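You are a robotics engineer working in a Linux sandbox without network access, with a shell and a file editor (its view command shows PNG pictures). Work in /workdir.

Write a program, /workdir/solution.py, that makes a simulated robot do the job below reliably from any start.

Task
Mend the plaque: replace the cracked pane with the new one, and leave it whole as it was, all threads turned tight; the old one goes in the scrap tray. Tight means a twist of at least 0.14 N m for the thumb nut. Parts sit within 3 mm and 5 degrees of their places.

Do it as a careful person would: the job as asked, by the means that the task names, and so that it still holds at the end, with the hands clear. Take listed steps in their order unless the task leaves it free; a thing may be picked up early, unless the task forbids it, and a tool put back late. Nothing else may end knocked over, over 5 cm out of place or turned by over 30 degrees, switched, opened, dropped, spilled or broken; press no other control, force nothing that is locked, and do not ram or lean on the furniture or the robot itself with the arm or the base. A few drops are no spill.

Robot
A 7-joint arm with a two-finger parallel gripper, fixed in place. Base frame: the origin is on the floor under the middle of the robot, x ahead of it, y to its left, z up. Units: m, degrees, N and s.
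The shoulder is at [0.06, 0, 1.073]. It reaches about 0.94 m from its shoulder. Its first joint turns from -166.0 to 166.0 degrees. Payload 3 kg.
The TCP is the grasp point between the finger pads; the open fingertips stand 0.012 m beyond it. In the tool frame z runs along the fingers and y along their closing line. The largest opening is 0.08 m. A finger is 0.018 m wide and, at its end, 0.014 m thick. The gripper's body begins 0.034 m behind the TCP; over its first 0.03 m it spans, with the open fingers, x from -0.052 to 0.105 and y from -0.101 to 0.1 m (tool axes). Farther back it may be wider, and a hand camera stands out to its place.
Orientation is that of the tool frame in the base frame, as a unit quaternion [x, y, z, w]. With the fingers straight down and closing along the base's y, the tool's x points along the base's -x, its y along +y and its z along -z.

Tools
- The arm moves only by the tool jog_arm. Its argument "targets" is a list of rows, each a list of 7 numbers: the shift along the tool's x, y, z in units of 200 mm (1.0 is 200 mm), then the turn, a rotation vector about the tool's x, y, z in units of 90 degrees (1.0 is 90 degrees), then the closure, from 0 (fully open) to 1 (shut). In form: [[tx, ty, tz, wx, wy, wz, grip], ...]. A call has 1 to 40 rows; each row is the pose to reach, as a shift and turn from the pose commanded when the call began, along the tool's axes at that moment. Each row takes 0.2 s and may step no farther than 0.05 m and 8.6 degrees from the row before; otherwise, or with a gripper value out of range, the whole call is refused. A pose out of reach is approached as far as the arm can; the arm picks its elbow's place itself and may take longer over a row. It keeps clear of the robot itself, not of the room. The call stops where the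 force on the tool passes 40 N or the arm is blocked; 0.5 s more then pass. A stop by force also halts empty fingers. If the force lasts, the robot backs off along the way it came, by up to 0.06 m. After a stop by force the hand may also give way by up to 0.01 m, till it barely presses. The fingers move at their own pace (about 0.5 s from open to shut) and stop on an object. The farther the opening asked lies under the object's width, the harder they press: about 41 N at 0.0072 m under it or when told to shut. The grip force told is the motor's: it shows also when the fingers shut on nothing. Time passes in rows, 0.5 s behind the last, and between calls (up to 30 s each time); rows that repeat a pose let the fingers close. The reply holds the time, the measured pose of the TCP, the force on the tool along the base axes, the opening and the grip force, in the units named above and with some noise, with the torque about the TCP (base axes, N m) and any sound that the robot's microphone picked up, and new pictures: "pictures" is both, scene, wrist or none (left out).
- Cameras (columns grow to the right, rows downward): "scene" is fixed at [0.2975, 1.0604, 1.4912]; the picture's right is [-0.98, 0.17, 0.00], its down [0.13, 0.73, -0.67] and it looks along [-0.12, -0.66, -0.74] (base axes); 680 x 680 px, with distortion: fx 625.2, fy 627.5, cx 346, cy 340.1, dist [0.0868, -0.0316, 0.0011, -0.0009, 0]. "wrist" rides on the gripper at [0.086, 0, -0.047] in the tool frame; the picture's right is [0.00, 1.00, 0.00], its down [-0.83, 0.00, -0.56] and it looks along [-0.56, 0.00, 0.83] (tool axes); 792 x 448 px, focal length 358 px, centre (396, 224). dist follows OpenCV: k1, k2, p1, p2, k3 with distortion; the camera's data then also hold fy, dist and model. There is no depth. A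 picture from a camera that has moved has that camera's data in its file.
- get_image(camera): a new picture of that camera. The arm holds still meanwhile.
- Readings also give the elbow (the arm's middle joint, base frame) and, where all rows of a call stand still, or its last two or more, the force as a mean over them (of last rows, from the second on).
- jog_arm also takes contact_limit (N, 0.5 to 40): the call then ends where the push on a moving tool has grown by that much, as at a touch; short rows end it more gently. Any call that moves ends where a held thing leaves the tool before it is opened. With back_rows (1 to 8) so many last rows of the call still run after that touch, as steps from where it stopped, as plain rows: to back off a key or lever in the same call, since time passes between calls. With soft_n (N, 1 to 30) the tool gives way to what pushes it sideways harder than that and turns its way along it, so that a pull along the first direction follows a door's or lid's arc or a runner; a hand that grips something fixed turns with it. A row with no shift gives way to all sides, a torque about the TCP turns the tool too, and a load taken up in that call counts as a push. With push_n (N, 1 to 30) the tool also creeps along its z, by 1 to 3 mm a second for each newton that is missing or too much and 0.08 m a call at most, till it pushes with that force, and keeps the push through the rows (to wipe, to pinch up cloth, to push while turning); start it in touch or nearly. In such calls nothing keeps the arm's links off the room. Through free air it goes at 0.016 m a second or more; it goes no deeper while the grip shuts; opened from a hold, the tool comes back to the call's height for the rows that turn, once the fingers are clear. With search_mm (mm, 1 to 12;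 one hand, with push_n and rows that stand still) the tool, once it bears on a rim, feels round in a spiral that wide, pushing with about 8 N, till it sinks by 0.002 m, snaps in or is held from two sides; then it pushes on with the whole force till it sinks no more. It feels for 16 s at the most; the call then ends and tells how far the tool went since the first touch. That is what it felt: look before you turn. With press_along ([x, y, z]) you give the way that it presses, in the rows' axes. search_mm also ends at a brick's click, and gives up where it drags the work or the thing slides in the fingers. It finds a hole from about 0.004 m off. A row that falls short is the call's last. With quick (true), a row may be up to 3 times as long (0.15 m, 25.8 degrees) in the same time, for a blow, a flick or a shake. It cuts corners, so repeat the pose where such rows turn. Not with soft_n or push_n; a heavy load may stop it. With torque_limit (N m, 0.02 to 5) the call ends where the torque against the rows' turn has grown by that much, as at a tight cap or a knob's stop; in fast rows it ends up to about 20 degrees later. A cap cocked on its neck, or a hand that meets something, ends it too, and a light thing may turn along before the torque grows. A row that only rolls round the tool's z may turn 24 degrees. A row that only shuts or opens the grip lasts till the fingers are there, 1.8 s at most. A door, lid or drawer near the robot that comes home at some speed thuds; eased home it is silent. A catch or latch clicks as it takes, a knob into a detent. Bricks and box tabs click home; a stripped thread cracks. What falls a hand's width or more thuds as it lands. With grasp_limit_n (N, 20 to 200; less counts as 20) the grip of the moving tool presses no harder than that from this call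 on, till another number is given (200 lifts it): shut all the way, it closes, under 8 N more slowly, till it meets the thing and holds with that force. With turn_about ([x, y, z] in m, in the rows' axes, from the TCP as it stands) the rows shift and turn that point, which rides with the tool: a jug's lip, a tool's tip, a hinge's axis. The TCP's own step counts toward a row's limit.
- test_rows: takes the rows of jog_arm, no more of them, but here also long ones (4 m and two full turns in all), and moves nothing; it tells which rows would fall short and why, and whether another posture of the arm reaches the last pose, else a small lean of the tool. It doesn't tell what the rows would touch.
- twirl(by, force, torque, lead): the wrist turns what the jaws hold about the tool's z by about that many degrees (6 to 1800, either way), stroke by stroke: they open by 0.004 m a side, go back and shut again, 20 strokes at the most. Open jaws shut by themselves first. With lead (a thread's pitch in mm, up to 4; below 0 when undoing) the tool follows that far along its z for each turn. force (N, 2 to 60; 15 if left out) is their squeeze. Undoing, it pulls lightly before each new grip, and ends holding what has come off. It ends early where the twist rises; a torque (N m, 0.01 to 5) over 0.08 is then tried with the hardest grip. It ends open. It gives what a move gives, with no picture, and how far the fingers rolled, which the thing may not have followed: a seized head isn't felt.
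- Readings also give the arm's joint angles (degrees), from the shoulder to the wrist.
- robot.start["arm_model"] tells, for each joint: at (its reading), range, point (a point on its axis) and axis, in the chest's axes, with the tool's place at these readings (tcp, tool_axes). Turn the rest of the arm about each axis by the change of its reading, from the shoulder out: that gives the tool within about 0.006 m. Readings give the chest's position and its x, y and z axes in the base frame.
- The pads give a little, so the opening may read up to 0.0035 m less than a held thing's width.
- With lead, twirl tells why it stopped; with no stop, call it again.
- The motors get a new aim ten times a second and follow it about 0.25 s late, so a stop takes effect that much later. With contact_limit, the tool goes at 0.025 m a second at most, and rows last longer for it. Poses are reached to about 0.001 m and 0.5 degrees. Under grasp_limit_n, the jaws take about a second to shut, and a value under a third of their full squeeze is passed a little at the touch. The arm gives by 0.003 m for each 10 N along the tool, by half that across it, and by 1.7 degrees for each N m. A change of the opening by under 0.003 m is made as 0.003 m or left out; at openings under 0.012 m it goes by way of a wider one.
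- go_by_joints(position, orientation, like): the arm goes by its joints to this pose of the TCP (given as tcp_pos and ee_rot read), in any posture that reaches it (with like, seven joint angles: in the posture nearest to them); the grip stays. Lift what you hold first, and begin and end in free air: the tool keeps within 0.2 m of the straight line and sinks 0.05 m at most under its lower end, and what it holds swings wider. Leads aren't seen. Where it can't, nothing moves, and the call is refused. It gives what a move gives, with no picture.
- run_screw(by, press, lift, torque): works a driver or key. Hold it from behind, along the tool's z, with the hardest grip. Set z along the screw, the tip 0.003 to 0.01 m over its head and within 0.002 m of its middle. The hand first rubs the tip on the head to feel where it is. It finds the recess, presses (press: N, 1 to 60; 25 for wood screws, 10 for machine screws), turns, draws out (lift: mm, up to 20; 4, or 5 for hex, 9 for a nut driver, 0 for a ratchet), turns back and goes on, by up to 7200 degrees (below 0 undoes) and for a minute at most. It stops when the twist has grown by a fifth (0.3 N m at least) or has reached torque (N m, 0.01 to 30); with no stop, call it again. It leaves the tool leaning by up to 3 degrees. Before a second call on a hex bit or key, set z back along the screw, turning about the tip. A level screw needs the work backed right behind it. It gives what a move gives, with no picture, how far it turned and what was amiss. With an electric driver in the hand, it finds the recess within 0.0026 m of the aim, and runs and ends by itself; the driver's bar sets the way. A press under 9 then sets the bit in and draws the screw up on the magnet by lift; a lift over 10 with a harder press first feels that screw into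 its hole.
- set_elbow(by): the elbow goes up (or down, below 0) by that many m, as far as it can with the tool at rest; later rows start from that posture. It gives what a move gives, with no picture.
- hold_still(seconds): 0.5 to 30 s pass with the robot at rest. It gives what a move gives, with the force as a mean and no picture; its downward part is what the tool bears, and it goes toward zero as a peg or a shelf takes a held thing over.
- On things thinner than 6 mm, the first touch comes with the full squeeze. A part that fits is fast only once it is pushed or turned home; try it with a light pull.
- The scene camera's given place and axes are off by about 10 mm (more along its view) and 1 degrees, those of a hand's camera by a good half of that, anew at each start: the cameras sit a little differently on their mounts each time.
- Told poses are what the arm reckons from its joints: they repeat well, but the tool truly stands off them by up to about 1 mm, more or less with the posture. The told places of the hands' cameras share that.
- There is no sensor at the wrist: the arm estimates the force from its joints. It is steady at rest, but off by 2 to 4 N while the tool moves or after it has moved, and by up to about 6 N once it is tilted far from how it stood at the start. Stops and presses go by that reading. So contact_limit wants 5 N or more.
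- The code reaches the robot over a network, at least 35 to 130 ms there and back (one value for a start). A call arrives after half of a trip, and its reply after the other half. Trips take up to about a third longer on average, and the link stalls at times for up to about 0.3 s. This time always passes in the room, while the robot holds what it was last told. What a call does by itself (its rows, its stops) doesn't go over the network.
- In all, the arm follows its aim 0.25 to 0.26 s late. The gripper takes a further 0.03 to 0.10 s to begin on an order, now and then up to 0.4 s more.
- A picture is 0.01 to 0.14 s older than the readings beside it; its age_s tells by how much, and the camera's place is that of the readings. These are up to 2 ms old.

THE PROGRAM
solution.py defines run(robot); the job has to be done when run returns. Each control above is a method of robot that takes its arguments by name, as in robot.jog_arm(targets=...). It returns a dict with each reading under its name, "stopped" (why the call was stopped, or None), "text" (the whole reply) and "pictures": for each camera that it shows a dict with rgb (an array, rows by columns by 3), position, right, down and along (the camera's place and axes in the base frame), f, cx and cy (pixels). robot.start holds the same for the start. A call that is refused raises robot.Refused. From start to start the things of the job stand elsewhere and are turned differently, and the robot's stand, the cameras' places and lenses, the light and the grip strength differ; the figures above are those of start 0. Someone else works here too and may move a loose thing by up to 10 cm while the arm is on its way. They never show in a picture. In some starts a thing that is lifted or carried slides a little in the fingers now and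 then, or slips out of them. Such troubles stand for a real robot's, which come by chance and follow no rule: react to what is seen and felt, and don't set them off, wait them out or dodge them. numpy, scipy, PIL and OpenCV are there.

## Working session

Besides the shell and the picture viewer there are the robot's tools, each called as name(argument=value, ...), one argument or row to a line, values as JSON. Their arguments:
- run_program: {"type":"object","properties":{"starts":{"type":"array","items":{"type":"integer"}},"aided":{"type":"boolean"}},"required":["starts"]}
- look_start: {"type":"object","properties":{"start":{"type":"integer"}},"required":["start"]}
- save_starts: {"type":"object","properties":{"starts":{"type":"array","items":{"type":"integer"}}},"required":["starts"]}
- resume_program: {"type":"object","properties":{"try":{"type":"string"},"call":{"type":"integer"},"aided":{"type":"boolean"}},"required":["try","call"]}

Start 0 reads:
t: 0.0
tcp_pos: [-0.1358, 0.4813, 1.0452]
ee_rot: [-0.002, 1.0, -0.001, 0.001]
contact_force: [0.2, 0.2, 0.0]
ft_torque: [-0.01, -0.03, 0.03]
finger_gap: 0.08
grasp_force: 0.0
joint angles: [56.5, -5.5, 54.7, 126.2, 5.2, 57.2, 108.0]
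elbow: [0.013, 0.052, 1.3921]
chest position: [-0.0, 0.0, 1.073]
chest axes: [[1.0, 0.0004, 0.0], [-0.0004, 1.0, 0.0], [0.0, 0.0, 1.0]]
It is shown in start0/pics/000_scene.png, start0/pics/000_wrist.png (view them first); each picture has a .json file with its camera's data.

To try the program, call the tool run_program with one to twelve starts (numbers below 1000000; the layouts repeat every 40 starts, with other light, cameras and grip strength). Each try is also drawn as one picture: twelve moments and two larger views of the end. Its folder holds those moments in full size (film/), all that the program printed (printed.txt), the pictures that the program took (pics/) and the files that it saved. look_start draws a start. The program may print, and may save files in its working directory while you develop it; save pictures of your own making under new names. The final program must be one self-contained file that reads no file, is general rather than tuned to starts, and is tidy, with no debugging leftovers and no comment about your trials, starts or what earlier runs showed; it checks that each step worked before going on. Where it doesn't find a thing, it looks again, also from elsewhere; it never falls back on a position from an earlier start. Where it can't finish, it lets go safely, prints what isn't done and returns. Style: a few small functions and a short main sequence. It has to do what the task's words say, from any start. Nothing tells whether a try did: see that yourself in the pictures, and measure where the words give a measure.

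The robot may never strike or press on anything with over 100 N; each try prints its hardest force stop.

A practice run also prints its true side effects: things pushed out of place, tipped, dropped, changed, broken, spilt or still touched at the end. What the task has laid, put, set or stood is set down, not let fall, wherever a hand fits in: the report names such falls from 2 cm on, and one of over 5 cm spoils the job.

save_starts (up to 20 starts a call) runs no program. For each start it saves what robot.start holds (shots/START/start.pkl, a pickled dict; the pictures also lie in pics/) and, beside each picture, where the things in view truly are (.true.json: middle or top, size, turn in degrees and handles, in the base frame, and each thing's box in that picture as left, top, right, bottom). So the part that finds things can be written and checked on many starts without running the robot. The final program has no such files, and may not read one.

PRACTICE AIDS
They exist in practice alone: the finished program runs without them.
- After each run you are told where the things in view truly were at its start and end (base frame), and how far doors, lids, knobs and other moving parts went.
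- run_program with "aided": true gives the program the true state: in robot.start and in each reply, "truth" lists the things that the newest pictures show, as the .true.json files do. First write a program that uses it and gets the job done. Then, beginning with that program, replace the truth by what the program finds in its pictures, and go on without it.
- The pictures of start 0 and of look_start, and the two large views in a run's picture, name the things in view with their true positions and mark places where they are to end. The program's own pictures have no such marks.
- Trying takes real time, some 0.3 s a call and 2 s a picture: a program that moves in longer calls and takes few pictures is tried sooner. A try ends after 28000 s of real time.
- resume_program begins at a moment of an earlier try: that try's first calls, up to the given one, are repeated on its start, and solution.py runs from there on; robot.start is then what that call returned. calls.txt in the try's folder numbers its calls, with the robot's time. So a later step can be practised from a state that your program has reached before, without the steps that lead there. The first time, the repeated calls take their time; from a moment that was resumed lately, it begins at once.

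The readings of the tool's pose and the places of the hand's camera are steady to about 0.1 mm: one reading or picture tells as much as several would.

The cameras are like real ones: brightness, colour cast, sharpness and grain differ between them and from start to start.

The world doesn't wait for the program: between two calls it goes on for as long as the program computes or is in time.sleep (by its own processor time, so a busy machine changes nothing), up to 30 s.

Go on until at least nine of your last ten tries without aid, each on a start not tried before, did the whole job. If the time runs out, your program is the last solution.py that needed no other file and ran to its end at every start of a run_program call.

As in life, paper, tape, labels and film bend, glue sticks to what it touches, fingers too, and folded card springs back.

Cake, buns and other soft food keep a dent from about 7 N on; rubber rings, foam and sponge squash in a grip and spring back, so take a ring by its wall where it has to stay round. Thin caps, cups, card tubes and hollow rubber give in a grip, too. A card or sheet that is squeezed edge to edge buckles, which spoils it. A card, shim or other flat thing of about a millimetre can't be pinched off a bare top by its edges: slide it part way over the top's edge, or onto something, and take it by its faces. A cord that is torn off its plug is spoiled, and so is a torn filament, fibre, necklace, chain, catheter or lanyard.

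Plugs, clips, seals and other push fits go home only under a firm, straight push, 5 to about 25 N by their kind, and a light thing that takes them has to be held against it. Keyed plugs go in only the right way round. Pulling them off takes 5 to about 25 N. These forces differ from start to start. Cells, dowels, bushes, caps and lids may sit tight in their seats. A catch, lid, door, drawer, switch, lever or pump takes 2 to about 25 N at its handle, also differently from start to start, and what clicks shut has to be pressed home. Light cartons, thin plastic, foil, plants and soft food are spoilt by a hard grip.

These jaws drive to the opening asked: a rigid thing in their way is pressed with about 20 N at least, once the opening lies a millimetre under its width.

```bash
cd /workdir; ls -laR . | head -50; cat start0/pics/*.json
```

```text
.:
total 16
drwxr-xr-x  4 agent agent 4096 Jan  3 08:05 .
drwxr-xr-x 22 root  root  4096 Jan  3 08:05 ..
drwxr-xr-x  2 agent agent 4096 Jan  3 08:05 pics
drwxr-xr-x  3 agent agent 4096 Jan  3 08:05 start0

./pics:
total 8
drwxr-xr-x 2 agent agent 4096 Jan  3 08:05 .
drwxr-xr-x 4 agent agent 4096 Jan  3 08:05 ..

./start0:
total 12
drwxr-xr-x 3 agent agent 4096 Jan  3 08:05 .
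drwxr-xr-x 4 agent agent 4096 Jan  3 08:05 ..
drwxr-xr-x 2 agent agent 4096 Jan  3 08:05 pics

./start0/pics:
total 1148
drwxr-xr-x 2 agent agent   4096 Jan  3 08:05 .
drwxr-xr-x 3 agent agent   4096 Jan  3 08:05 ..
-rw-r--r-- 1 agent agent    277 Jan  1  1970 000_scene.json
-rw-r--r-- 1 agent agent 623748 Jan  1  1970 000_scene.png
-rw-r--r-- 1 agent agent    195 Jan  1  1970 000_wrist.json
-rw-r--r-- 1 agent agent 528741 Jan  1  1970 000_wrist.png
{"position": [0.2975, 1.0604, 1.4912], "right": [-0.9847, 0.1742, 0.0], "down": [0.1288, 0.7281, -0.6732], "along": [-0.1173, -0.6629, -0.7394], "f": 625.2, "cx": 346.0, "cy": 340.1, "fy": 627.5, "dist": [0.0868, -0.0316, 0.0011, -0.0009, 0], "model": "radial", "age_s": 0.139}{"position": [-0.221, 0.481, 1.0933], "right": [-0.0047, 1.0, -0.0019], "down": [0.8259, 0.0049, 0.5638], "along": [0.5638, 0.0011, -0.8259], "f": 357.5, "cx": 396.0, "cy": 224.0, "age_s": 0.112}
```

View /workdir/start0/pics/000_scene.png

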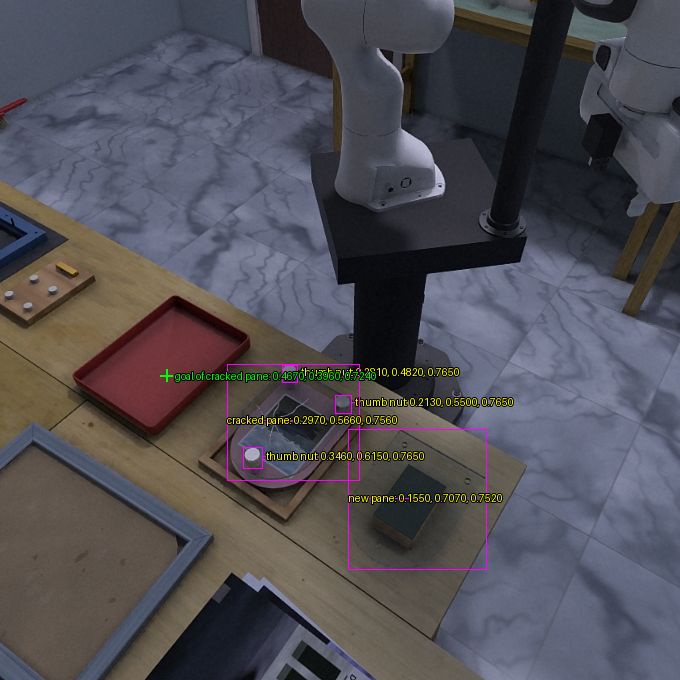

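View /workdir/start0/pics/000_wrist.png

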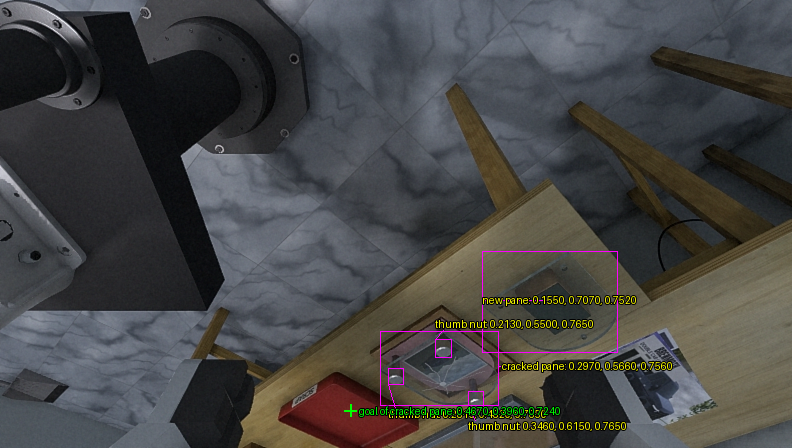

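save_starts(
  starts=[0,1,2,3,4,5,6,7,8,9,10,11,12,13,14,15,16,17,18,19],
)

```text
shots/0: start.pkl, pics/000_scene.true.json, pics/000_wrist.true.json
shots/1: start.pkl, pics/000_scene.true.json, pics/000_wrist.true.json
shots/2: start.pkl, pics/000_scene.true.json, pics/000_wrist.true.json
shots/3: start.pkl, pics/000_scene.true.json, pics/000_wrist.true.json
shots/4: start.pkl, pics/000_scene.true.json, pics/000_wrist.true.json
shots/5: start.pkl, pics/000_scene.true.json, pics/000_wrist.true.json
shots/6: start.pkl, pics/000_scene.true.json, pics/000_wrist.true.json
shots/7: start.pkl, pics/000_scene.true.json, pics/000_wrist.true.json
shots/8: start.pkl, pics/000_scene.true.json, pics/000_wrist.true.json
shots/9: start.pkl, pics/000_scene.true.json, pics/000_wrist.true.json
shots/10: start.pkl, pics/000_scene.true.json, pics/000_wrist.true.json
shots/11: start.pkl, pics/000_scene.true.json, pics/000_wrist.true.json
shots/12: start.pkl, pics/000_scene.true.json, pics/000_wrist.true.json
shots/13: start.pkl, pics/000_scene.true.json, pics/000_wrist.true.json
shots/14: start.pkl, pics/000_scene.true.json, pics/000_wrist.true.json
shots/15: start.pkl, pics/000_scene.true.json, pics/000_wrist.true.json
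shots/16: start.pkl, pics/000_scene.true.json, pics/000_wrist.true.json
shots/17: start.pkl, pics/000_scene.true.json, pics/000_wrist.true.json
shots/18: start.pkl, pics/000_scene.true.json, pics/000_wrist.true.json
shots/19: start.pkl, pics/000_scene.true.json, pics/000_wrist.true.json
```

```bash
cd /workdir; ls -R shots | head -30; cat shots/0/pics/*.true.json; nproc; free -g; python3 -c "import cv2,scipy,numpy,sys;print(cv2.__version__,scipy.__version__,numpy.__version__,sys.version)"; pip list 2>/dev/null
```

```text
shots:
0
1
10
11
12
13
14
15
16
17
18
19
2
3
4
5
6
7
8
9

shots/0:
pics
start.pkl

shots/0/pics:
000_scene.json
000_scene.png
000_scene.true.json
{"time_s": 0.0, "things": [{"name": "new pane", "centre": [0.155, 0.707, 0.752], "size": [0.13, 0.175, 0.004], "yaw": -45.0, "tilt": 0, "foot_top_z": [0.75, 0.754], "box": [348, 429, 486, 569]}, {"name": "thumb nut", "centre": [0.213, 0.55, 0.765], "size": [0.022, 0.022, 0.015], "yaw": -45.0, "tilt": 0, "foot_top_z": [0.758, 0.773], "box": [335, 395, 351, 413]}, {"name": "thumb nut", "centre": [0.281, 0.482, 0.765], "size": [0.022, 0.022, 0.015], "yaw": -45.0, "tilt": 0, "foot_top_z": [0.758, 0.773], "box": [282, 365, 297, 382]}, {"name": "thumb nut", "centre": [0.346, 0.615, 0.765], "size": [0.022, 0.022, 0.015], "yaw": -45.0, "tilt": 0, "foot_top_z": [0.758, 0.773], "box": [243, 447, 262, 468]}, {"name": "cracked pane", "centre": [0.297, 0.566, 0.756], "size": [0.13, 0.175, 0.004], "yaw": -45.0, "tilt": 0, "foot_top_z": [0.754, 0.758], "box": [227, 364, 359, 480]}, {"name": "scrap", "top": [0.467, 0.396, 0.724], "size": [0.164, 0.209], "yaw": -45.0}]}{"time_s": 0.0, "things": [{"name": "new pane", "centre": [0.155, 0.707, 0.752], "size": [0.13, 0.175, 0.004], "yaw": -45.0, "tilt": 0, "foot_top_z": [0.75, 0.754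], "box": [482, 251, 617, 352]}, {"name": "thumb nut", "centre": [0.213, 0.55, 0.765], "size": [0.022, 0.022, 0.015], "yaw": -45.0, "tilt": 0, "foot_top_z": [0.758, 0.773], "box": [435, 339, 451, 357]}, {"name": "thumb nut", "centre": [0.281, 0.482, 0.765], "size": [0.022, 0.022, 0.015], "yaw": -45.0, "tilt": 0, "foot_top_z": [0.758, 0.773], "box": [388, 368, 403, 384]}, {"name": "thumb nut", "centre": [0.346, 0.615, 0.765], "size": [0.022, 0.022, 0.015], "yaw": -45.0, "tilt": 0, "foot_top_z": [0.758, 0.773], "box": [468, 391, 483, 407]}, {"name": "cracked pane", "centre": [0.297, 0.566, 0.756], "size": [0.13, 0.175, 0.004], "yaw": -45.0, "tilt": 0, "foot_top_z": [0.754, 0.758], "box": [380, 331, 498, 405]}, {"name": "scrap", "top": [0.467, 0.396, 0.724], "size": [0.164, 0.209], "yaw": -45.0}]}2
               total        used        free      shared  buff/cache   available
Mem:               3           0           3           0           0           3
Swap:              0           0           0
4.12.0 1.16.1 2.3.5 3.13.15 (main, Aug  5 2026, 12:25:43) [GCC 15.3.0]
```

save_starts(
  starts=[20,21,22,23,24,25,26,27,28,29,30,31,32,33,34,35,36,37,38,39],
)

```text
shots/20: start.pkl, pics/000_scene.true.json, pics/000_wrist.true.json
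shots/21: start.pkl, pics/000_scene.true.json, pics/000_wrist.true.json
shots/22: start.pkl, pics/000_scene.true.json, pics/000_wrist.true.json
shots/23: start.pkl, pics/000_scene.true.json, pics/000_wrist.true.json
shots/24: start.pkl, pics/000_scene.true.json, pics/000_wrist.true.json
shots/25: start.pkl, pics/000_scene.true.json, pics/000_wrist.true.json
shots/26: start.pkl, pics/000_scene.true.json, pics/000_wrist.true.json
shots/27: start.pkl, pics/000_scene.true.json, pics/000_wrist.true.json
shots/28: start.pkl, pics/000_scene.true.json, pics/000_wrist.true.json
shots/29: start.pkl, pics/000_scene.true.json, pics/000_wrist.true.json
shots/30: start.pkl, pics/000_scene.true.json, pics/000_wrist.true.json
shots/31: start.pkl, pics/000_scene.true.json, pics/000_wrist.true.json
shots/32: start.pkl, pics/000_scene.true.json, pics/000_wrist.true.json
shots/33: start.pkl, pics/000_scene.true.json, pics/000_wrist.true.json
shots/34: start.pkl, pics/000_scene.true.json, pics/000_wrist.true.json
shots/35: start.pkl, pics/000_scene.true.json, pics/000_wrist.true.json
shots/36: start.pkl, pics/000_scene.true.json, pics/000_wrist.true.json
shots/37: start.pkl, pics/000_scene.true.json, pics/000_wrist.true.json
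shots/38: start.pkl, pics/000_scene.true.json, pics/000_wrist.true.json
shots/39: start.pkl, pics/000_scene.true.json, pics/000_wrist.true.json
```

```bash
cd /workdir; cat > show.py <<'E'
import pickle,json,numpy as np
for s in range(40):
    d=pickle.load(open(f'shots/{s}/start.pkl','rb'))
    if s==0:
        for k,v in d.items():
            if k!='pictures': print(k,v)
        for c,p in d['pictures'].items(): print(c,{k:(v if k!='rgb' else v.shape) for k,v in p.items()})
    print('==',s,d['tcp_pos'],d['ee_rot'],d['pictures']['scene']['position'],d['pictures']['scene']['rgb'].shape,d['pictures']['wrist']['rgb'].shape,d['pictures']['wrist']['f'], d.get('chest position'))
    t=json.load(open(f'shots/{s}/pics/000_scene.true.json'))
    for x in t['things']: print('   ',x['name'],x.get('centre',x.get('top')),x['size'],x['yaw'])
E
python3 show.py
```

```text
stopped None
text t: 0.0
tcp_pos: [-0.1358, 0.4813, 1.0452]
ee_rot: [-0.002, 1.0, -0.001, 0.001]
contact_force: [0.2, 0.2, 0.0]
ft_torque: [-0.01, -0.03, 0.03]
finger_gap: 0.08
grasp_force: 0.0
joint angles: [56.5, -5.5, 54.7, 126.2, 5.2, 57.2, 108.0]
elbow: [0.013, 0.052, 1.3921]
chest position: [-0.0, 0.0, 1.073]
chest axes: [[1.0, 0.0004, 0.0], [-0.0004, 1.0, 0.0], [0.0, 0.0, 1.0]]
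t 0.0
tcp_pos [-0.1358, 0.4813, 1.0452]
ee_rot [-0.002, 1.0, -0.001, 0.001]
contact_force [0.2, 0.2, 0.0]
ft_torque [-0.01, -0.03, 0.03]
finger_gap 0.08
grasp_force 0.0
joint angles [56.5, -5.5, 54.7, 126.2, 5.2, 57.2, 108.0]
elbow [0.013, 0.052, 1.3921]
chest position [-0.0, 0.0, 1.073]
chest axes [[1.0, 0.0004, 0.0], [-0.0004, 1.0, 0.0], [0.0, 0.0, 1.0]]
arm_model {'at': [56.54, -5.46, 54.66, 126.2, 5.19, 57.18, 108.04], 'range': [[-164.0, 164.0], [-99.0, 99.0], [-164.0, 164.0], [6.0, 174.0], [-164.0, 164.0], [-33.0, 179.0], [-209.0, 119.0]], 'point': [[0.06, 0.0, 0.0], [0.06, 0.0, 0.0], [0.0434, -0.0251, 0.3146], [0.0135, 0.0516, 0.3191], [-0.1083, 0.3979, 0.1794], [-0.1083, 0.3979, 0.1794], [-0.1357, 0.4814, 0.0722]], 'axis': [[0.0, 0.0, 1.0], [-0.8343, 0.5514, 0.0], [-0.0525, -0.0794, 0.9955], [-0.9303, -0.3585, -0.0777], [-0.262, 0.7975, -0.5434], [-0.9497, -0.3131, -0.0017], [0.0022, -0.0011, -1.0]], 'slides': [False, False, False, False, False, False, False], 'tcp': [-0.1354, 0.4813, -0.0278], 'tool_axes': [[-1.0, -0.0036, -0.0022], [-0.0036, 1.0, -0.0011], [0.0022, -0.0011, -1.0]]}
scene {'position': array([0.2975, 1.0604, 1.4912]), 'right': array([-0.9847,  0.1742,  0.    ]), 'down': array([ 0.1288,  0.7281, -0.6732]), 'along': array([-0.1173, -0.6629, -0.7394]), 'f': 625.2, 'cx': 346.0, 'cy': 340.1, 'fy': 627.5, 'dist': array([ 0.0868, -0.0316,  0.0011, -0.0009,  0.    ]), 'model': 'radial', 'age_s': 0.139, 'rgb': (680, 680, 3)}
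wrist {'position': array([-0.221 ,  0.481 ,  1.0933]), 'right': array([-0.0047,  1.    , -0.0019]), 'down': array([0.8259, 0.0049, 0.5638]), 'along': array([ 0.5638,  0.0011, -0.8259]), 'f': 357.5, 'cx': 396.0, 'cy': 224.0, 'age_s': 0.112, 'rgb': (448, 792, 3)}
== 0 [-0.1358, 0.4813, 1.0452] [-0.002, 1.0, -0.001, 0.001] [0.2975 1.0604 1.4912] (680, 680, 3) (448, 792, 3) 357.5 [-0.0, 0.0, 1.073]
    new pane [0.155, 0.707, 0.752] [0.13, 0.175, 0.004] -45.0
    thumb nut [0.213, 0.55, 0.765] [0.022, 0.022, 0.015] -45.0
    thumb nut [0.281, 0.482, 0.765] [0.022, 0.022, 0.015] -45.0
    thumb nut [0.346, 0.615, 0.765] [0.022, 0.022, 0.015] -45.0
    cracked pane [0.297, 0.566, 0.756] [0.13, 0.175, 0.004] -45.0
    scrap [0.467, 0.396, 0.724] [0.164, 0.209] -45.0
== 1 [0.2332, 0.3419, 1.0423] [-0.001, 1.0, 0.0, 0.0] [1.0433 0.2996 1.3914] (680, 680, 3) (448, 792, 3) 357.5 [0.0, -0.0, 1.073]
    new pane [0.261, 0.742, 0.752] [0.13, 0.175, 0.004] -45.0
    thumb nut [0.319, 0.586, 0.765] [0.022, 0.022, 0.015] -45.0
    thumb nut [0.387, 0.518, 0.765] [0.022, 0.022, 0.015] -45.0
    thumb nut [0.452, 0.65, 0.765] [0.022, 0.022, 0.015] -45.0
    cracked pane [0.403, 0.601, 0.756] [0.13, 0.175, 0.004] -45.0
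    scrap [0.605, 0.442, 0.724] [0.164, 0.209] -38.0
    arched plaque [0.403, 0.601, 0.742] [0.13, 0.175, 0.045] -45.0
== 2 [0.2054, 0.5193, 1.038] [0.0, 1.0, 0.0, 0.0] [1.035  0.322  1.4046] (680, 680, 3) (448, 792, 3) 357.5 [-0.0001, -0.0001, 1.073]
    new pane [0.297, 0.707, 0.752] [0.13, 0.175, 0.004] -45.0
    thumb nut [0.355, 0.55, 0.765] [0.022, 0.022, 0.015] -45.0
    thumb nut [0.423, 0.482, 0.765] [0.022, 0.022, 0.015] -45.0
    thumb nut [0.487, 0.614, 0.765] [0.022, 0.022, 0.015] -45.0
    cracked pane [0.438, 0.566, 0.756] [0.13, 0.175, 0.004] -45.0
    scrap [0.608, 0.396, 0.724] [0.164, 0.209] -45.0
    arched plaque [0.438, 0.566, 0.742] [0.13, 0.175, 0.045] -45.0
== 3 [0.5114, 0.1785, 1.04] [-0.001, 1.0, 0.0, 0.0] [-0.0708  1.0065  1.3637] (680, 680, 3) (448, 792, 3) 357.5 [-0.0001, 0.0001, 1.073]
    new pane [0.297, 0.707, 0.752] [0.13, 0.175, 0.004] -45.0
    thumb nut [0.355, 0.55, 0.765] [0.022, 0.022, 0.015] -45.0
    thumb nut [0.423, 0.482, 0.765] [0.022, 0.022, 0.015] -45.0
    thumb nut [0.487, 0.615, 0.765] [0.022, 0.022, 0.015] -45.0
    cracked pane [0.438, 0.566, 0.756] [0.13, 0.175, 0.004] -45.0
    scrap [0.628, 0.389, 0.724] [0.164, 0.209] -36.0
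    scrap tray [0.628, 0.389, 0.733] [0.17, 0.215, 0.026] -36.0
    brass hanger [0.776, 0.161, 0.735] [0.044, 0.012, 0.015] -45.0
    wall bumper [0.793, 0.212, 0.735] [0.014, 0.014, 0.015] -45.0
    wall bumper [0.827, 0.178, 0.735] [0.014, 0.014, 0.015] -45.0
    wall bumper [0.827, 0.246, 0.735] [0.014, 0.014, 0.015] -45.0
== 4 [-0.1225, 0.3549, 1.059] [0.0, 1.0, 0.0, 0.0] [ 0.69   -0.0073  1.4166] (680, 680, 3) (448, 792, 3) 357.5 [0.0001, 0.0001, 1.0729]
    new pane [0.12, 0.742, 0.752] [0.13, 0.175, 0.004] -45.0
    thumb nut [0.178, 0.586, 0.765] [0.022, 0.022, 0.015] -45.0
    thumb nut [0.246, 0.518, 0.765] [0.022, 0.022, 0.015] -45.0
    thumb nut [0.31, 0.65, 0.765] [0.022, 0.022, 0.015] -45.0
    cracked pane [0.261, 0.601, 0.756] [0.13, 0.175, 0.004] -45.0
    scrap [0.431, 0.432, 0.724] [0.164, 0.209] -45.0
== 5 [0.4909, -0.1145, 1.0246] [-0.001, 1.0, -0.001, 0.0] [1.043  0.5416 1.3436] (680, 680, 3) (448, 792, 3) 357.5 [0.0003, 0.0001, 1.0729]
    new pane [0.66, 0.24, 0.752] [0.13, 0.175, 0.004] -90.0
    thumb nut [0.59, 0.088, 0.765] [0.022, 0.022, 0.015] -90.0
    thumb nut [0.59, -0.008, 0.765] [0.022, 0.022, 0.015] -90.0
    thumb nut [0.729, 0.04, 0.765] [0.022, 0.022, 0.015] -90.0
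    cracked pane [0.66, 0.04, 0.756] [0.13, 0.175, 0.004] -90.0
    scrap [0.669, -0.212, 0.724] [0.164, 0.209] -85.0
    scrap tray [0.669, -0.212, 0.733] [0.17, 0.215, 0.026] -85.0
    arched plaque [0.66, 0.04, 0.742] [0.13, 0.175, 0.045] -90.0
== 6 [0.3015, 0.4566, 1.0465] [0.002, 1.0, 0.0, 0.0] [ 0.5648 -0.0072  1.4774] (680, 680, 3) (448, 792, 3) 357.5 [0.0, 0.0, 1.073]
    new pane [0.226, 0.778, 0.752] [0.13, 0.175, 0.004] -45.0
    thumb nut [0.284, 0.621, 0.765] [0.022, 0.022, 0.015] -45.0
    thumb nut [0.352, 0.553, 0.765] [0.022, 0.022, 0.015] -45.0
    thumb nut [0.416, 0.685, 0.765] [0.022, 0.022, 0.015] -45.0
    cracked pane [0.368, 0.636, 0.756] [0.13, 0.175, 0.004] -45.0
    scrap [0.538, 0.469, 0.724] [0.164, 0.209] -45.0
    arched plaque [0.368, 0.636, 0.742] [0.13, 0.175, 0.045] -45.0
    scrap tray [0.538, 0.469, 0.733] [0.17, 0.215, 0.026] -45.0
== 7 [0.3547, 0.3503, 1.0564] [0.0, 1.0, -0.001, -0.001] [0.6062 1.0141 1.5182] (680, 680, 3) (448, 792, 3) 357.5 [0.0, 0.0001, 1.0729]
    new pane [0.367, 0.707, 0.752] [0.13, 0.175, 0.004] -45.0
    thumb nut [0.425, 0.55, 0.765] [0.022, 0.022, 0.015] -45.0
    thumb nut [0.493, 0.482, 0.765] [0.022, 0.022, 0.015] -45.0
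    thumb nut [0.558, 0.615, 0.765] [0.022, 0.022, 0.015] -45.0
    cracked pane [0.509, 0.566, 0.756] [0.13, 0.175, 0.004] -45.0
    scrap [0.679, 0.396, 0.724] [0.164, 0.209] -45.0
    arched plaque [0.509, 0.566, 0.742] [0.13, 0.175, 0.045] -45.0
== 8 [0.017, 0.5454, 1.055] [-0.001, 1.0, 0.0, 0.0] [ 0.7368 -0.0658  1.2992] (680, 680, 3) (448, 792, 3) 357.5 [0.0001, 0.0, 1.0733]
    new pane [0.191, 0.742, 0.752] [0.13, 0.175, 0.004] -45.0
    thumb nut [0.249, 0.586, 0.765] [0.022, 0.022, 0.015] -45.0
    thumb nut [0.317, 0.518, 0.765] [0.022, 0.022, 0.015] -45.0
    thumb nut [0.381, 0.65, 0.765] [0.022, 0.022, 0.015] -45.0
    cracked pane [0.332, 0.601, 0.756] [0.13, 0.175, 0.004] -45.0
    scrap [0.502, 0.432, 0.724] [0.164, 0.209] -45.0
== 9 [0.0935, 0.4964, 0.9936] [-0.001, 1.0, 0.002, -0.001] [0.2929 1.1197 1.4665] (680, 680, 3) (448, 792, 3) 357.5 [-0.0001, -0.0, 1.0731]
    new pane [0.261, 0.742, 0.752] [0.13, 0.175, 0.004] -45.0
    thumb nut [0.319, 0.586, 0.765] [0.022, 0.022, 0.015] -45.0
    thumb nut [0.387, 0.518, 0.765] [0.022, 0.022, 0.015] -45.0
    thumb nut [0.452, 0.65, 0.765] [0.022, 0.022, 0.015] -45.0
    cracked pane [0.403, 0.601, 0.756] [0.13, 0.175, 0.004] -45.0
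    scrap [0.573, 0.432, 0.724] [0.164, 0.209] -45.0
    arched plaque [0.403, 0.601, 0.742] [0.13, 0.175, 0.045] -45.0
== 10 [0.1313, 0.396, 0.9705] [0.0, 1.0, 0.0, 0.0] [0.3617 0.937  1.5648] (680, 680, 3) (448, 792, 3) 357.5 [0.0, -0.0001, 1.0729]
    new pane [0.191, 0.672, 0.752] [0.13, 0.175, 0.004] -45.0
    thumb nut [0.249, 0.515, 0.765] [0.022, 0.022, 0.015] -45.0
    thumb nut [0.317, 0.447, 0.765] [0.022, 0.022, 0.015] -45.0
    thumb nut [0.381, 0.579, 0.765] [0.022, 0.022, 0.015] -45.0
    cracked pane [0.332, 0.53, 0.756] [0.13, 0.175, 0.004] -45.0
    scrap [0.502, 0.361, 0.724] [0.164, 0.209] -45.0
    arched plaque [0.332, 0.53, 0.742] [0.13, 0.175, 0.045] -45.0
    scrap tray [0.502, 0.361, 0.733] [0.17, 0.215, 0.026] -45.0
== 11 [0.4633, 0.1653, 0.9662] [-0.001, 1.0, 0.0, 0.0] [0.2182 1.1102 1.4458] (680, 680, 3) (448, 792, 3) 357.5 [0.0002, -0.0001, 1.0731]
    new pane [0.155, 0.778, 0.752] [0.13, 0.175, 0.004] -45.0
    thumb nut [0.213, 0.621, 0.765] [0.022, 0.022, 0.015] -45.0
    thumb nut [0.281, 0.553, 0.765] [0.022, 0.022, 0.015] -45.0
    thumb nut [0.346, 0.685, 0.765] [0.022, 0.022, 0.015] -45.0
    cracked pane [0.297, 0.636, 0.756] [0.13, 0.175, 0.004] -45.0
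    scrap [0.467, 0.467, 0.724] [0.164, 0.209] -45.0
    brass hanger [0.634, 0.231, 0.735] [0.044, 0.012, 0.015] -45.0
    wall bumper [0.651, 0.282, 0.735] [0.014, 0.014, 0.015] -45.0
    wall bumper [0.685, 0.248, 0.735] [0.014, 0.014, 0.015] -45.0
    wall bumper [0.685, 0.316, 0.735] [0.014, 0.014, 0.015] -45.0Traceback (most recent call last):
  File "/workdir/show.py", line 10, in <module>
    for x in t['things']: print('   ',x['name'],x.get('centre',x.get('top')),x['size'],x['yaw'])
                                                                             ~^^^^^^^^
KeyError: 'size'
```

```bash
cd /workdir; cat > show.py <<'E'
import pickle,json,numpy as np
for s in range(11,40):
    d=pickle.load(open(f'shots/{s}/start.pkl','rb'))
    print('==',s,d['tcp_pos'],d['pictures']['scene']['position'],d['pictures']['scene']['f'],d['arm_model']['point'][0],d.get('chest position'))
    t=json.load(open(f'shots/{s}/pics/000_scene.true.json'))
    for x in t['things']:
        if 'size' not in x: print('   ',x)
        elif x['name'] not in('thumb nut','wall bumper','scrap tray','arched plaque'): print('   ',x['name'],x.get('centre',x.get('top')),x['size'],x['yaw'])
E
python3 show.py
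python3 - <<'E'
from PIL import Image
for k in range(0,40,12):
    im=Image.new('RGB',(4*500,3*500))
    for i in range(12):
        if k+i<40: im.paste(Image.open(f'/workdir/shots/{k+i}/pics/000_scene.png').resize((500,500)),((i%4)*500,(i//4)*500))
    im.save(f'/workdir/pics/m{k}.jpg',quality=90)
E
```

```text
== 11 [0.4633, 0.1653, 0.9662] [0.2182 1.1102 1.4458] 757.5 [0.06, 0.0, 0.0] [0.0002, -0.0001, 1.0731]
    new pane [0.155, 0.778, 0.752] [0.13, 0.175, 0.004] -45.0
    cracked pane [0.297, 0.636, 0.756] [0.13, 0.175, 0.004] -45.0
    scrap [0.467, 0.467, 0.724] [0.164, 0.209] -45.0
    brass hanger [0.634, 0.231, 0.735] [0.044, 0.012, 0.015] -45.0
    {'name': 'near left steel tab', 'centre': [0.74, 0.09, 0.746], 'handles': [[0.74, 0.089, 0.752]], 'moves': 'turns', 'axis': [0.71, -0.71, 0.0], 'pivot': [0.741, 0.091, 0.739], 'now': 100.0, 'shut_open': [0.0, 100.0]}
    {'name': 'left steel tab', 'centre': [0.758, 0.168, 0.746], 'handles': [[0.757, 0.169, 0.752]], 'moves': 'turns', 'axis': [-0.71, -0.71, 0.0], 'pivot': [0.759, 0.168, 0.739], 'now': 100.0, 'shut_open': [0.0, 100.0], 'box': [72, 196, 77, 204]}
    {'name': 'far left steel tab', 'centre': [0.836, 0.186, 0.746], 'handles': [[0.837, 0.187, 0.752]], 'moves': 'turns', 'axis': [-0.71, 0.71, 0.0], 'pivot': [0.835, 0.185, 0.739], 'now': 100.0, 'shut_open': [0.0, 100.0]}
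    blue frame [0.824, 0.103, 0.731] [0.226, 0.176, 0.018] -45.0
== 12 [0.2621, 0.3247, 0.9666] [1.0609 0.1164 1.3329] 707.1 [0.06, 0.0, 0.0] [-0.0001, -0.0001, 1.073]
    new pane [0.332, 0.672, 0.752] [0.13, 0.175, 0.004] -45.0
    cracked pane [0.473, 0.53, 0.756] [0.13, 0.175, 0.004] -45.0
    scrap [0.643, 0.361, 0.724] [0.164, 0.209] -45.0
== 13 [0.0565, 0.4144, 0.9644] [1.0245 0.3195 1.3801] 704.4 [0.06, 0.0, 0.0] [0.0, -0.0001, 1.073]
    new pane [0.262, 0.672, 0.752] [0.13, 0.175, 0.004] -45.0
    cracked pane [0.403, 0.53, 0.756] [0.13, 0.175, 0.004] -45.0
    scrap [0.573, 0.361, 0.724] [0.164, 0.209] -45.0
== 14 [0.13, 0.4675, 0.9798] [0.6545 0.0039 1.4929] 785.2 [0.06, 0.0, 0.0] [0.0001, -0.0, 1.0731]
    new pane [0.297, 0.778, 0.752] [0.13, 0.175, 0.004] -45.0
    cracked pane [0.438, 0.636, 0.756] [0.13, 0.175, 0.004] -45.0
    scrap [0.608, 0.467, 0.724] [0.164, 0.209] -45.0
== 15 [0.4592, 0.1561, 1.0126] [-0.0526  1.041   1.4003] 687.8 [0.06, 0.0, 0.0] [-0.0, -0.0001, 1.073]
    new pane [0.226, 0.778, 0.752] [0.13, 0.175, 0.004] -45.0
    cracked pane [0.367, 0.636, 0.756] [0.13, 0.175, 0.004] -45.0
    scrap [0.537, 0.467, 0.724] [0.164, 0.209] -45.0
    brass hanger [0.705, 0.232, 0.735] [0.044, 0.012, 0.015] -45.0
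== 16 [0.3858, 0.3193, 1.0046] [0.1263 1.0855 1.4288] 817.9 [0.06, 0.0, 0.0] [-0.0002, 0.0001, 1.0729]
    new pane [0.332, 0.742, 0.752] [0.13, 0.175, 0.004] -45.0
    cracked pane [0.474, 0.601, 0.756] [0.13, 0.175, 0.004] -45.0
    scrap [0.643, 0.431, 0.724] [0.164, 0.209] -45.0
== 17 [0.5149, 0.0736, 1.0311] [0.3016 1.1652 1.3101] 781.2 [0.06, 0.0, 0.0] [-0.0001, -0.0001, 1.0731]
    new pane [0.368, 0.707, 0.752] [0.13, 0.175, 0.004] -45.0
    cracked pane [0.509, 0.566, 0.756] [0.13, 0.175, 0.004] -45.0
    scrap [0.679, 0.396, 0.724] [0.164, 0.209] -45.0
== 18 [0.1799, 0.5191, 0.9694] [0.9389 0.6354 1.3973] 710.2 [0.06, 0.0, 0.0] [-0.0, -0.0001, 1.0731]
    new pane [0.191, 0.742, 0.752] [0.13, 0.175, 0.004] -45.0
    cracked pane [0.332, 0.601, 0.756] [0.13, 0.175, 0.004] -45.0
    scrap [0.502, 0.432, 0.724] [0.164, 0.209] -45.0
== 19 [0.4205, 0.3696, 1.001] [0.8798 0.6913 1.5196] 729.5 [0.06, 0.0, 0.0] [0.0001, -0.0, 1.073]
    new pane [0.261, 0.742, 0.752] [0.13, 0.175, 0.004] -45.0
    cracked pane [0.403, 0.601, 0.756] [0.13, 0.175, 0.004] -45.0
    scrap [0.573, 0.432, 0.724] [0.164, 0.209] -45.0
    brass hanger [0.74, 0.196, 0.735] [0.044, 0.012, 0.015] -45.0
== 20 [0.2382, 0.4558, 1.006] [0.9665 0.2184 1.3227] 706.9 [0.06, 0.0, 0.0] [0.0001, -0.0001, 1.0729]
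    new pane [0.191, 0.672, 0.752] [0.13, 0.175, 0.004] -45.0
    cracked pane [0.332, 0.53, 0.756] [0.13, 0.175, 0.004] -45.0
    scrap [0.502, 0.361, 0.724] [0.164, 0.209] -45.0
== 21 [-0.098, 0.4385, 1.0516] [0.7336 0.8644 1.484 ] 700.4 [0.06, 0.0, 0.0] [0.0002, 0.0001, 1.0729]
    new pane [0.155, 0.778, 0.752] [0.13, 0.175, 0.004] -45.0
    cracked pane [0.297, 0.636, 0.756] [0.13, 0.175, 0.004] -45.0
    scrap [0.467, 0.467, 0.724] [0.164, 0.209] -45.0
== 22 [0.4253, 0.2329, 1.0185] [0.3182 0.9579 1.5464] 792.8 [0.06, 0.0, 0.0] [-0.0, -0.0, 1.073]
    new pane [0.332, 0.672, 0.752] [0.13, 0.175, 0.004] -45.0
    cracked pane [0.474, 0.53, 0.756] [0.13, 0.175, 0.004] -45.0
    scrap [0.643, 0.361, 0.724] [0.164, 0.209] -45.0
== 23 [0.3483, 0.3376, 1.0517] [0.3084 0.9482 1.5605] 791.1 [0.06, 0.0, 0.0] [0.0001, -0.0001, 1.073]
    new pane [0.262, 0.672, 0.752] [0.13, 0.175, 0.004] -45.0
    cracked pane [0.403, 0.53, 0.756] [0.13, 0.175, 0.004] -45.0
    scrap [0.573, 0.361, 0.724] [0.164, 0.209] -45.0
== 24 [0.3186, 0.4537, 1.0094] [1.0329 0.5343 1.4281] 706.3 [0.06, 0.0, 0.0] [0.0, -0.0, 1.073]
    new pane [0.297, 0.778, 0.752] [0.13, 0.175, 0.004] -45.0
    cracked pane [0.438, 0.636, 0.756] [0.13, 0.175, 0.004] -45.0
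    scrap [0.608, 0.467, 0.724] [0.164, 0.209] -45.0
== 25 [0.4571, 0.2279, 0.9876] [-0.3184  0.8376  1.3164] 815.8 [0.06, 0.0, 0.0] [-0.0, -0.0001, 1.0729]
    new pane [0.226, 0.778, 0.752] [0.13, 0.175, 0.004] -45.0
    cracked pane [0.367, 0.636, 0.756] [0.13, 0.175, 0.004] -45.0
    scrap [0.537, 0.467, 0.724] [0.164, 0.209] -45.0
    brass hanger [0.705, 0.232, 0.735] [0.044, 0.012, 0.015] -45.0
    {'name': 'left steel tab', 'centre': [0.829, 0.168, 0.746], 'handles': [[0.828, 0.169, 0.752]], 'moves': 'turns', 'axis': [-0.71, -0.71, 0.0], 'pivot': [0.83, 0.168, 0.739], 'now': 100.0, 'shut_open': [0.0, 100.0], 'box': [423, 175, 427, 183]}
== 26 [0.1188, 0.4321, 0.9662] [0.8719 0.734  1.5646] 745.4 [0.06, 0.0, 0.0] [0.0, 0.0, 1.073]
    new pane [0.332, 0.742, 0.752] [0.13, 0.175, 0.004] -45.0
    cracked pane [0.473, 0.601, 0.756] [0.13, 0.175, 0.004] -45.0
    scrap [0.643, 0.432, 0.724] [0.164, 0.209] -45.0
== 27 [0.3206, 0.3599, 0.9604] [0.7931 0.667  1.5397] 696.8 [0.06, 0.0, 0.0] [0.0, -0.0001, 1.073]
    new pane [0.191, 0.742, 0.752] [0.13, 0.175, 0.004] -45.0
    cracked pane [0.332, 0.601, 0.756] [0.13, 0.175, 0.004] -45.0
    scrap [0.502, 0.432, 0.724] [0.164, 0.209] -45.0
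    brass hanger [0.67, 0.196, 0.735] [0.044, 0.012, 0.015] -45.0
== 28 [0.062, 0.4449, 0.9932] [-0.3224  0.8339  1.3088] 874.8 [0.06, 0.0, 0.0] [0.0002, -0.0, 1.073]
    new pane [0.262, 0.742, 0.752] [0.13, 0.175, 0.004] -45.0
    cracked pane [0.403, 0.601, 0.756] [0.13, 0.175, 0.004] -45.0
    scrap [0.573, 0.431, 0.724] [0.164, 0.209] -45.0
== 29 [0.2829, 0.3525, 0.9859] [-0.3191  0.6206  1.4557] 818.9 [0.06, 0.0, 0.0] [0.0001, 0.0001, 1.073]
    new pane [0.191, 0.672, 0.752] [0.13, 0.175, 0.004] -45.0
    cracked pane [0.332, 0.53, 0.756] [0.13, 0.175, 0.004] -45.0
    scrap [0.502, 0.361, 0.724] [0.164, 0.209] -45.0
== 30 [0.4046, 0.2682, 0.9888] [0.7559 0.7389 1.5267] 676.0 [0.06, 0.0, 0.0] [-0.0001, -0.0, 1.0729]
    new pane [0.155, 0.778, 0.752] [0.13, 0.175, 0.004] -45.0
    cracked pane [0.297, 0.636, 0.756] [0.13, 0.175, 0.004] -45.0
    scrap [0.467, 0.467, 0.724] [0.164, 0.209] -45.0
    brass hanger [0.634, 0.231, 0.735] [0.044, 0.012, 0.015] -45.0
    {'name': 'left steel tab', 'centre': [0.758, 0.168, 0.746], 'handles': [[0.757, 0.169, 0.752]], 'moves': 'turns', 'axis': [-0.71, -0.71, 0.0], 'pivot': [0.759, 0.168, 0.739], 'now': 100.0, 'shut_open': [0.0, 100.0]}
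== 31 [0.2994, 0.467, 0.9813] [0.9092 0.7164 1.5172] 795.3 [0.06, 0.0, 0.0] [-0.0, -0.0001, 1.0729]
    new pane [0.332, 0.672, 0.752] [0.13, 0.175, 0.004] -45.0
    cracked pane [0.473, 0.53, 0.756] [0.13, 0.175, 0.004] -45.0
    scrap [0.643, 0.361, 0.724] [0.164, 0.209] -45.0
== 32 [0.4695, 0.2477, 1.023] [-0.061   0.934   1.4342] 782.8 [0.06, 0.0, 0.0] [0.0001, -0.0, 1.073]
    new pane [0.261, 0.672, 0.752] [0.13, 0.175, 0.004] -45.0
    cracked pane [0.403, 0.53, 0.756] [0.13, 0.175, 0.004] -45.0
    scrap [0.573, 0.361, 0.724] [0.164, 0.209] -45.0
    brass hanger [0.74, 0.125, 0.735] [0.044, 0.012, 0.015] -45.0
== 33 [-0.0727, 0.4042, 0.9802] [0.5725 1.0304 1.5518] 688.1 [0.06, 0.0, 0.0] [-0.0, -0.0001, 1.073]
    new pane [0.297, 0.778, 0.752] [0.13, 0.175, 0.004] -45.0
    cracked pane [0.438, 0.636, 0.756] [0.13, 0.175, 0.004] -45.0
    scrap [0.608, 0.467, 0.724] [0.164, 0.209] -45.0
== 34 [0.4667, 0.1326, 1.0144] [0.6397 1.0031 1.5157] 752.8 [0.06, 0.0, 0.0] [-0.0, -0.0, 1.0731]
    new pane [0.226, 0.778, 0.752] [0.13, 0.175, 0.004] -45.0
    cracked pane [0.367, 0.636, 0.756] [0.13, 0.175, 0.004] -45.0
    scrap [0.537, 0.467, 0.724] [0.164, 0.209] -45.0
    brass hanger [0.705, 0.232, 0.735] [0.044, 0.012, 0.015] -45.0
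== 35 [0.1299, 0.4941, 0.9672] [0.5968 0.987  1.5616] 756.1 [0.06, 0.0, 0.0] [-0.0, 0.0, 1.0732]
    new pane [0.332, 0.742, 0.752] [0.13, 0.175, 0.004] -45.0
    cracked pane [0.473, 0.601, 0.756] [0.13, 0.175, 0.004] -45.0
    scrap [0.643, 0.432, 0.724] [0.164, 0.209] -45.0
== 36 [0.2428, 0.4189, 0.9712] [ 0.5908 -0.053   1.4518] 846.4 [0.06, 0.0, 0.0] [0.0, 0.0001, 1.073]
    new pane [0.297, 0.778, 0.752] [0.13, 0.175, 0.004] -45.0
    cracked pane [0.438, 0.636, 0.756] [0.13, 0.175, 0.004] -45.0
    scrap [0.608, 0.467, 0.724] [0.164, 0.209] -45.0
== 37 [0.2171, 0.4695, 0.993] [0.6002 0.1325 1.5696] 772.0 [0.06, 0.0, 0.0] [0.0, 0.0, 1.0728]
    new pane [0.226, 0.778, 0.752] [0.13, 0.175, 0.004] -45.0
    cracked pane [0.367, 0.636, 0.756] [0.13, 0.175, 0.004] -45.0
    scrap [0.537, 0.467, 0.724] [0.164, 0.209] -45.0
== 38 [0.0436, 0.3926, 1.0105] [1.0773 0.4936 1.4176] 643.5 [0.06, 0.0, 0.0] [0.0001, -0.0, 1.073]
    new pane [0.332, 0.742, 0.752] [0.13, 0.175, 0.004] -45.0
    cracked pane [0.473, 0.601, 0.756] [0.13, 0.175, 0.004] -45.0
    scrap [0.643, 0.432, 0.724] [0.164, 0.209] -45.0
== 39 [0.0374, 0.5411, 0.9708] [0.9194 0.7257 1.5324] 717.8 [0.06, 0.0, 0.0] [-0.0, -0.0002, 1.073]
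    new pane [0.332, 0.742, 0.752] [0.13, 0.175, 0.004] -45.0
    cracked pane [0.473, 0.601, 0.756] [0.13, 0.175, 0.004] -45.0
    scrap [0.643, 0.432, 0.724] [0.164, 0.209] -45.0
```

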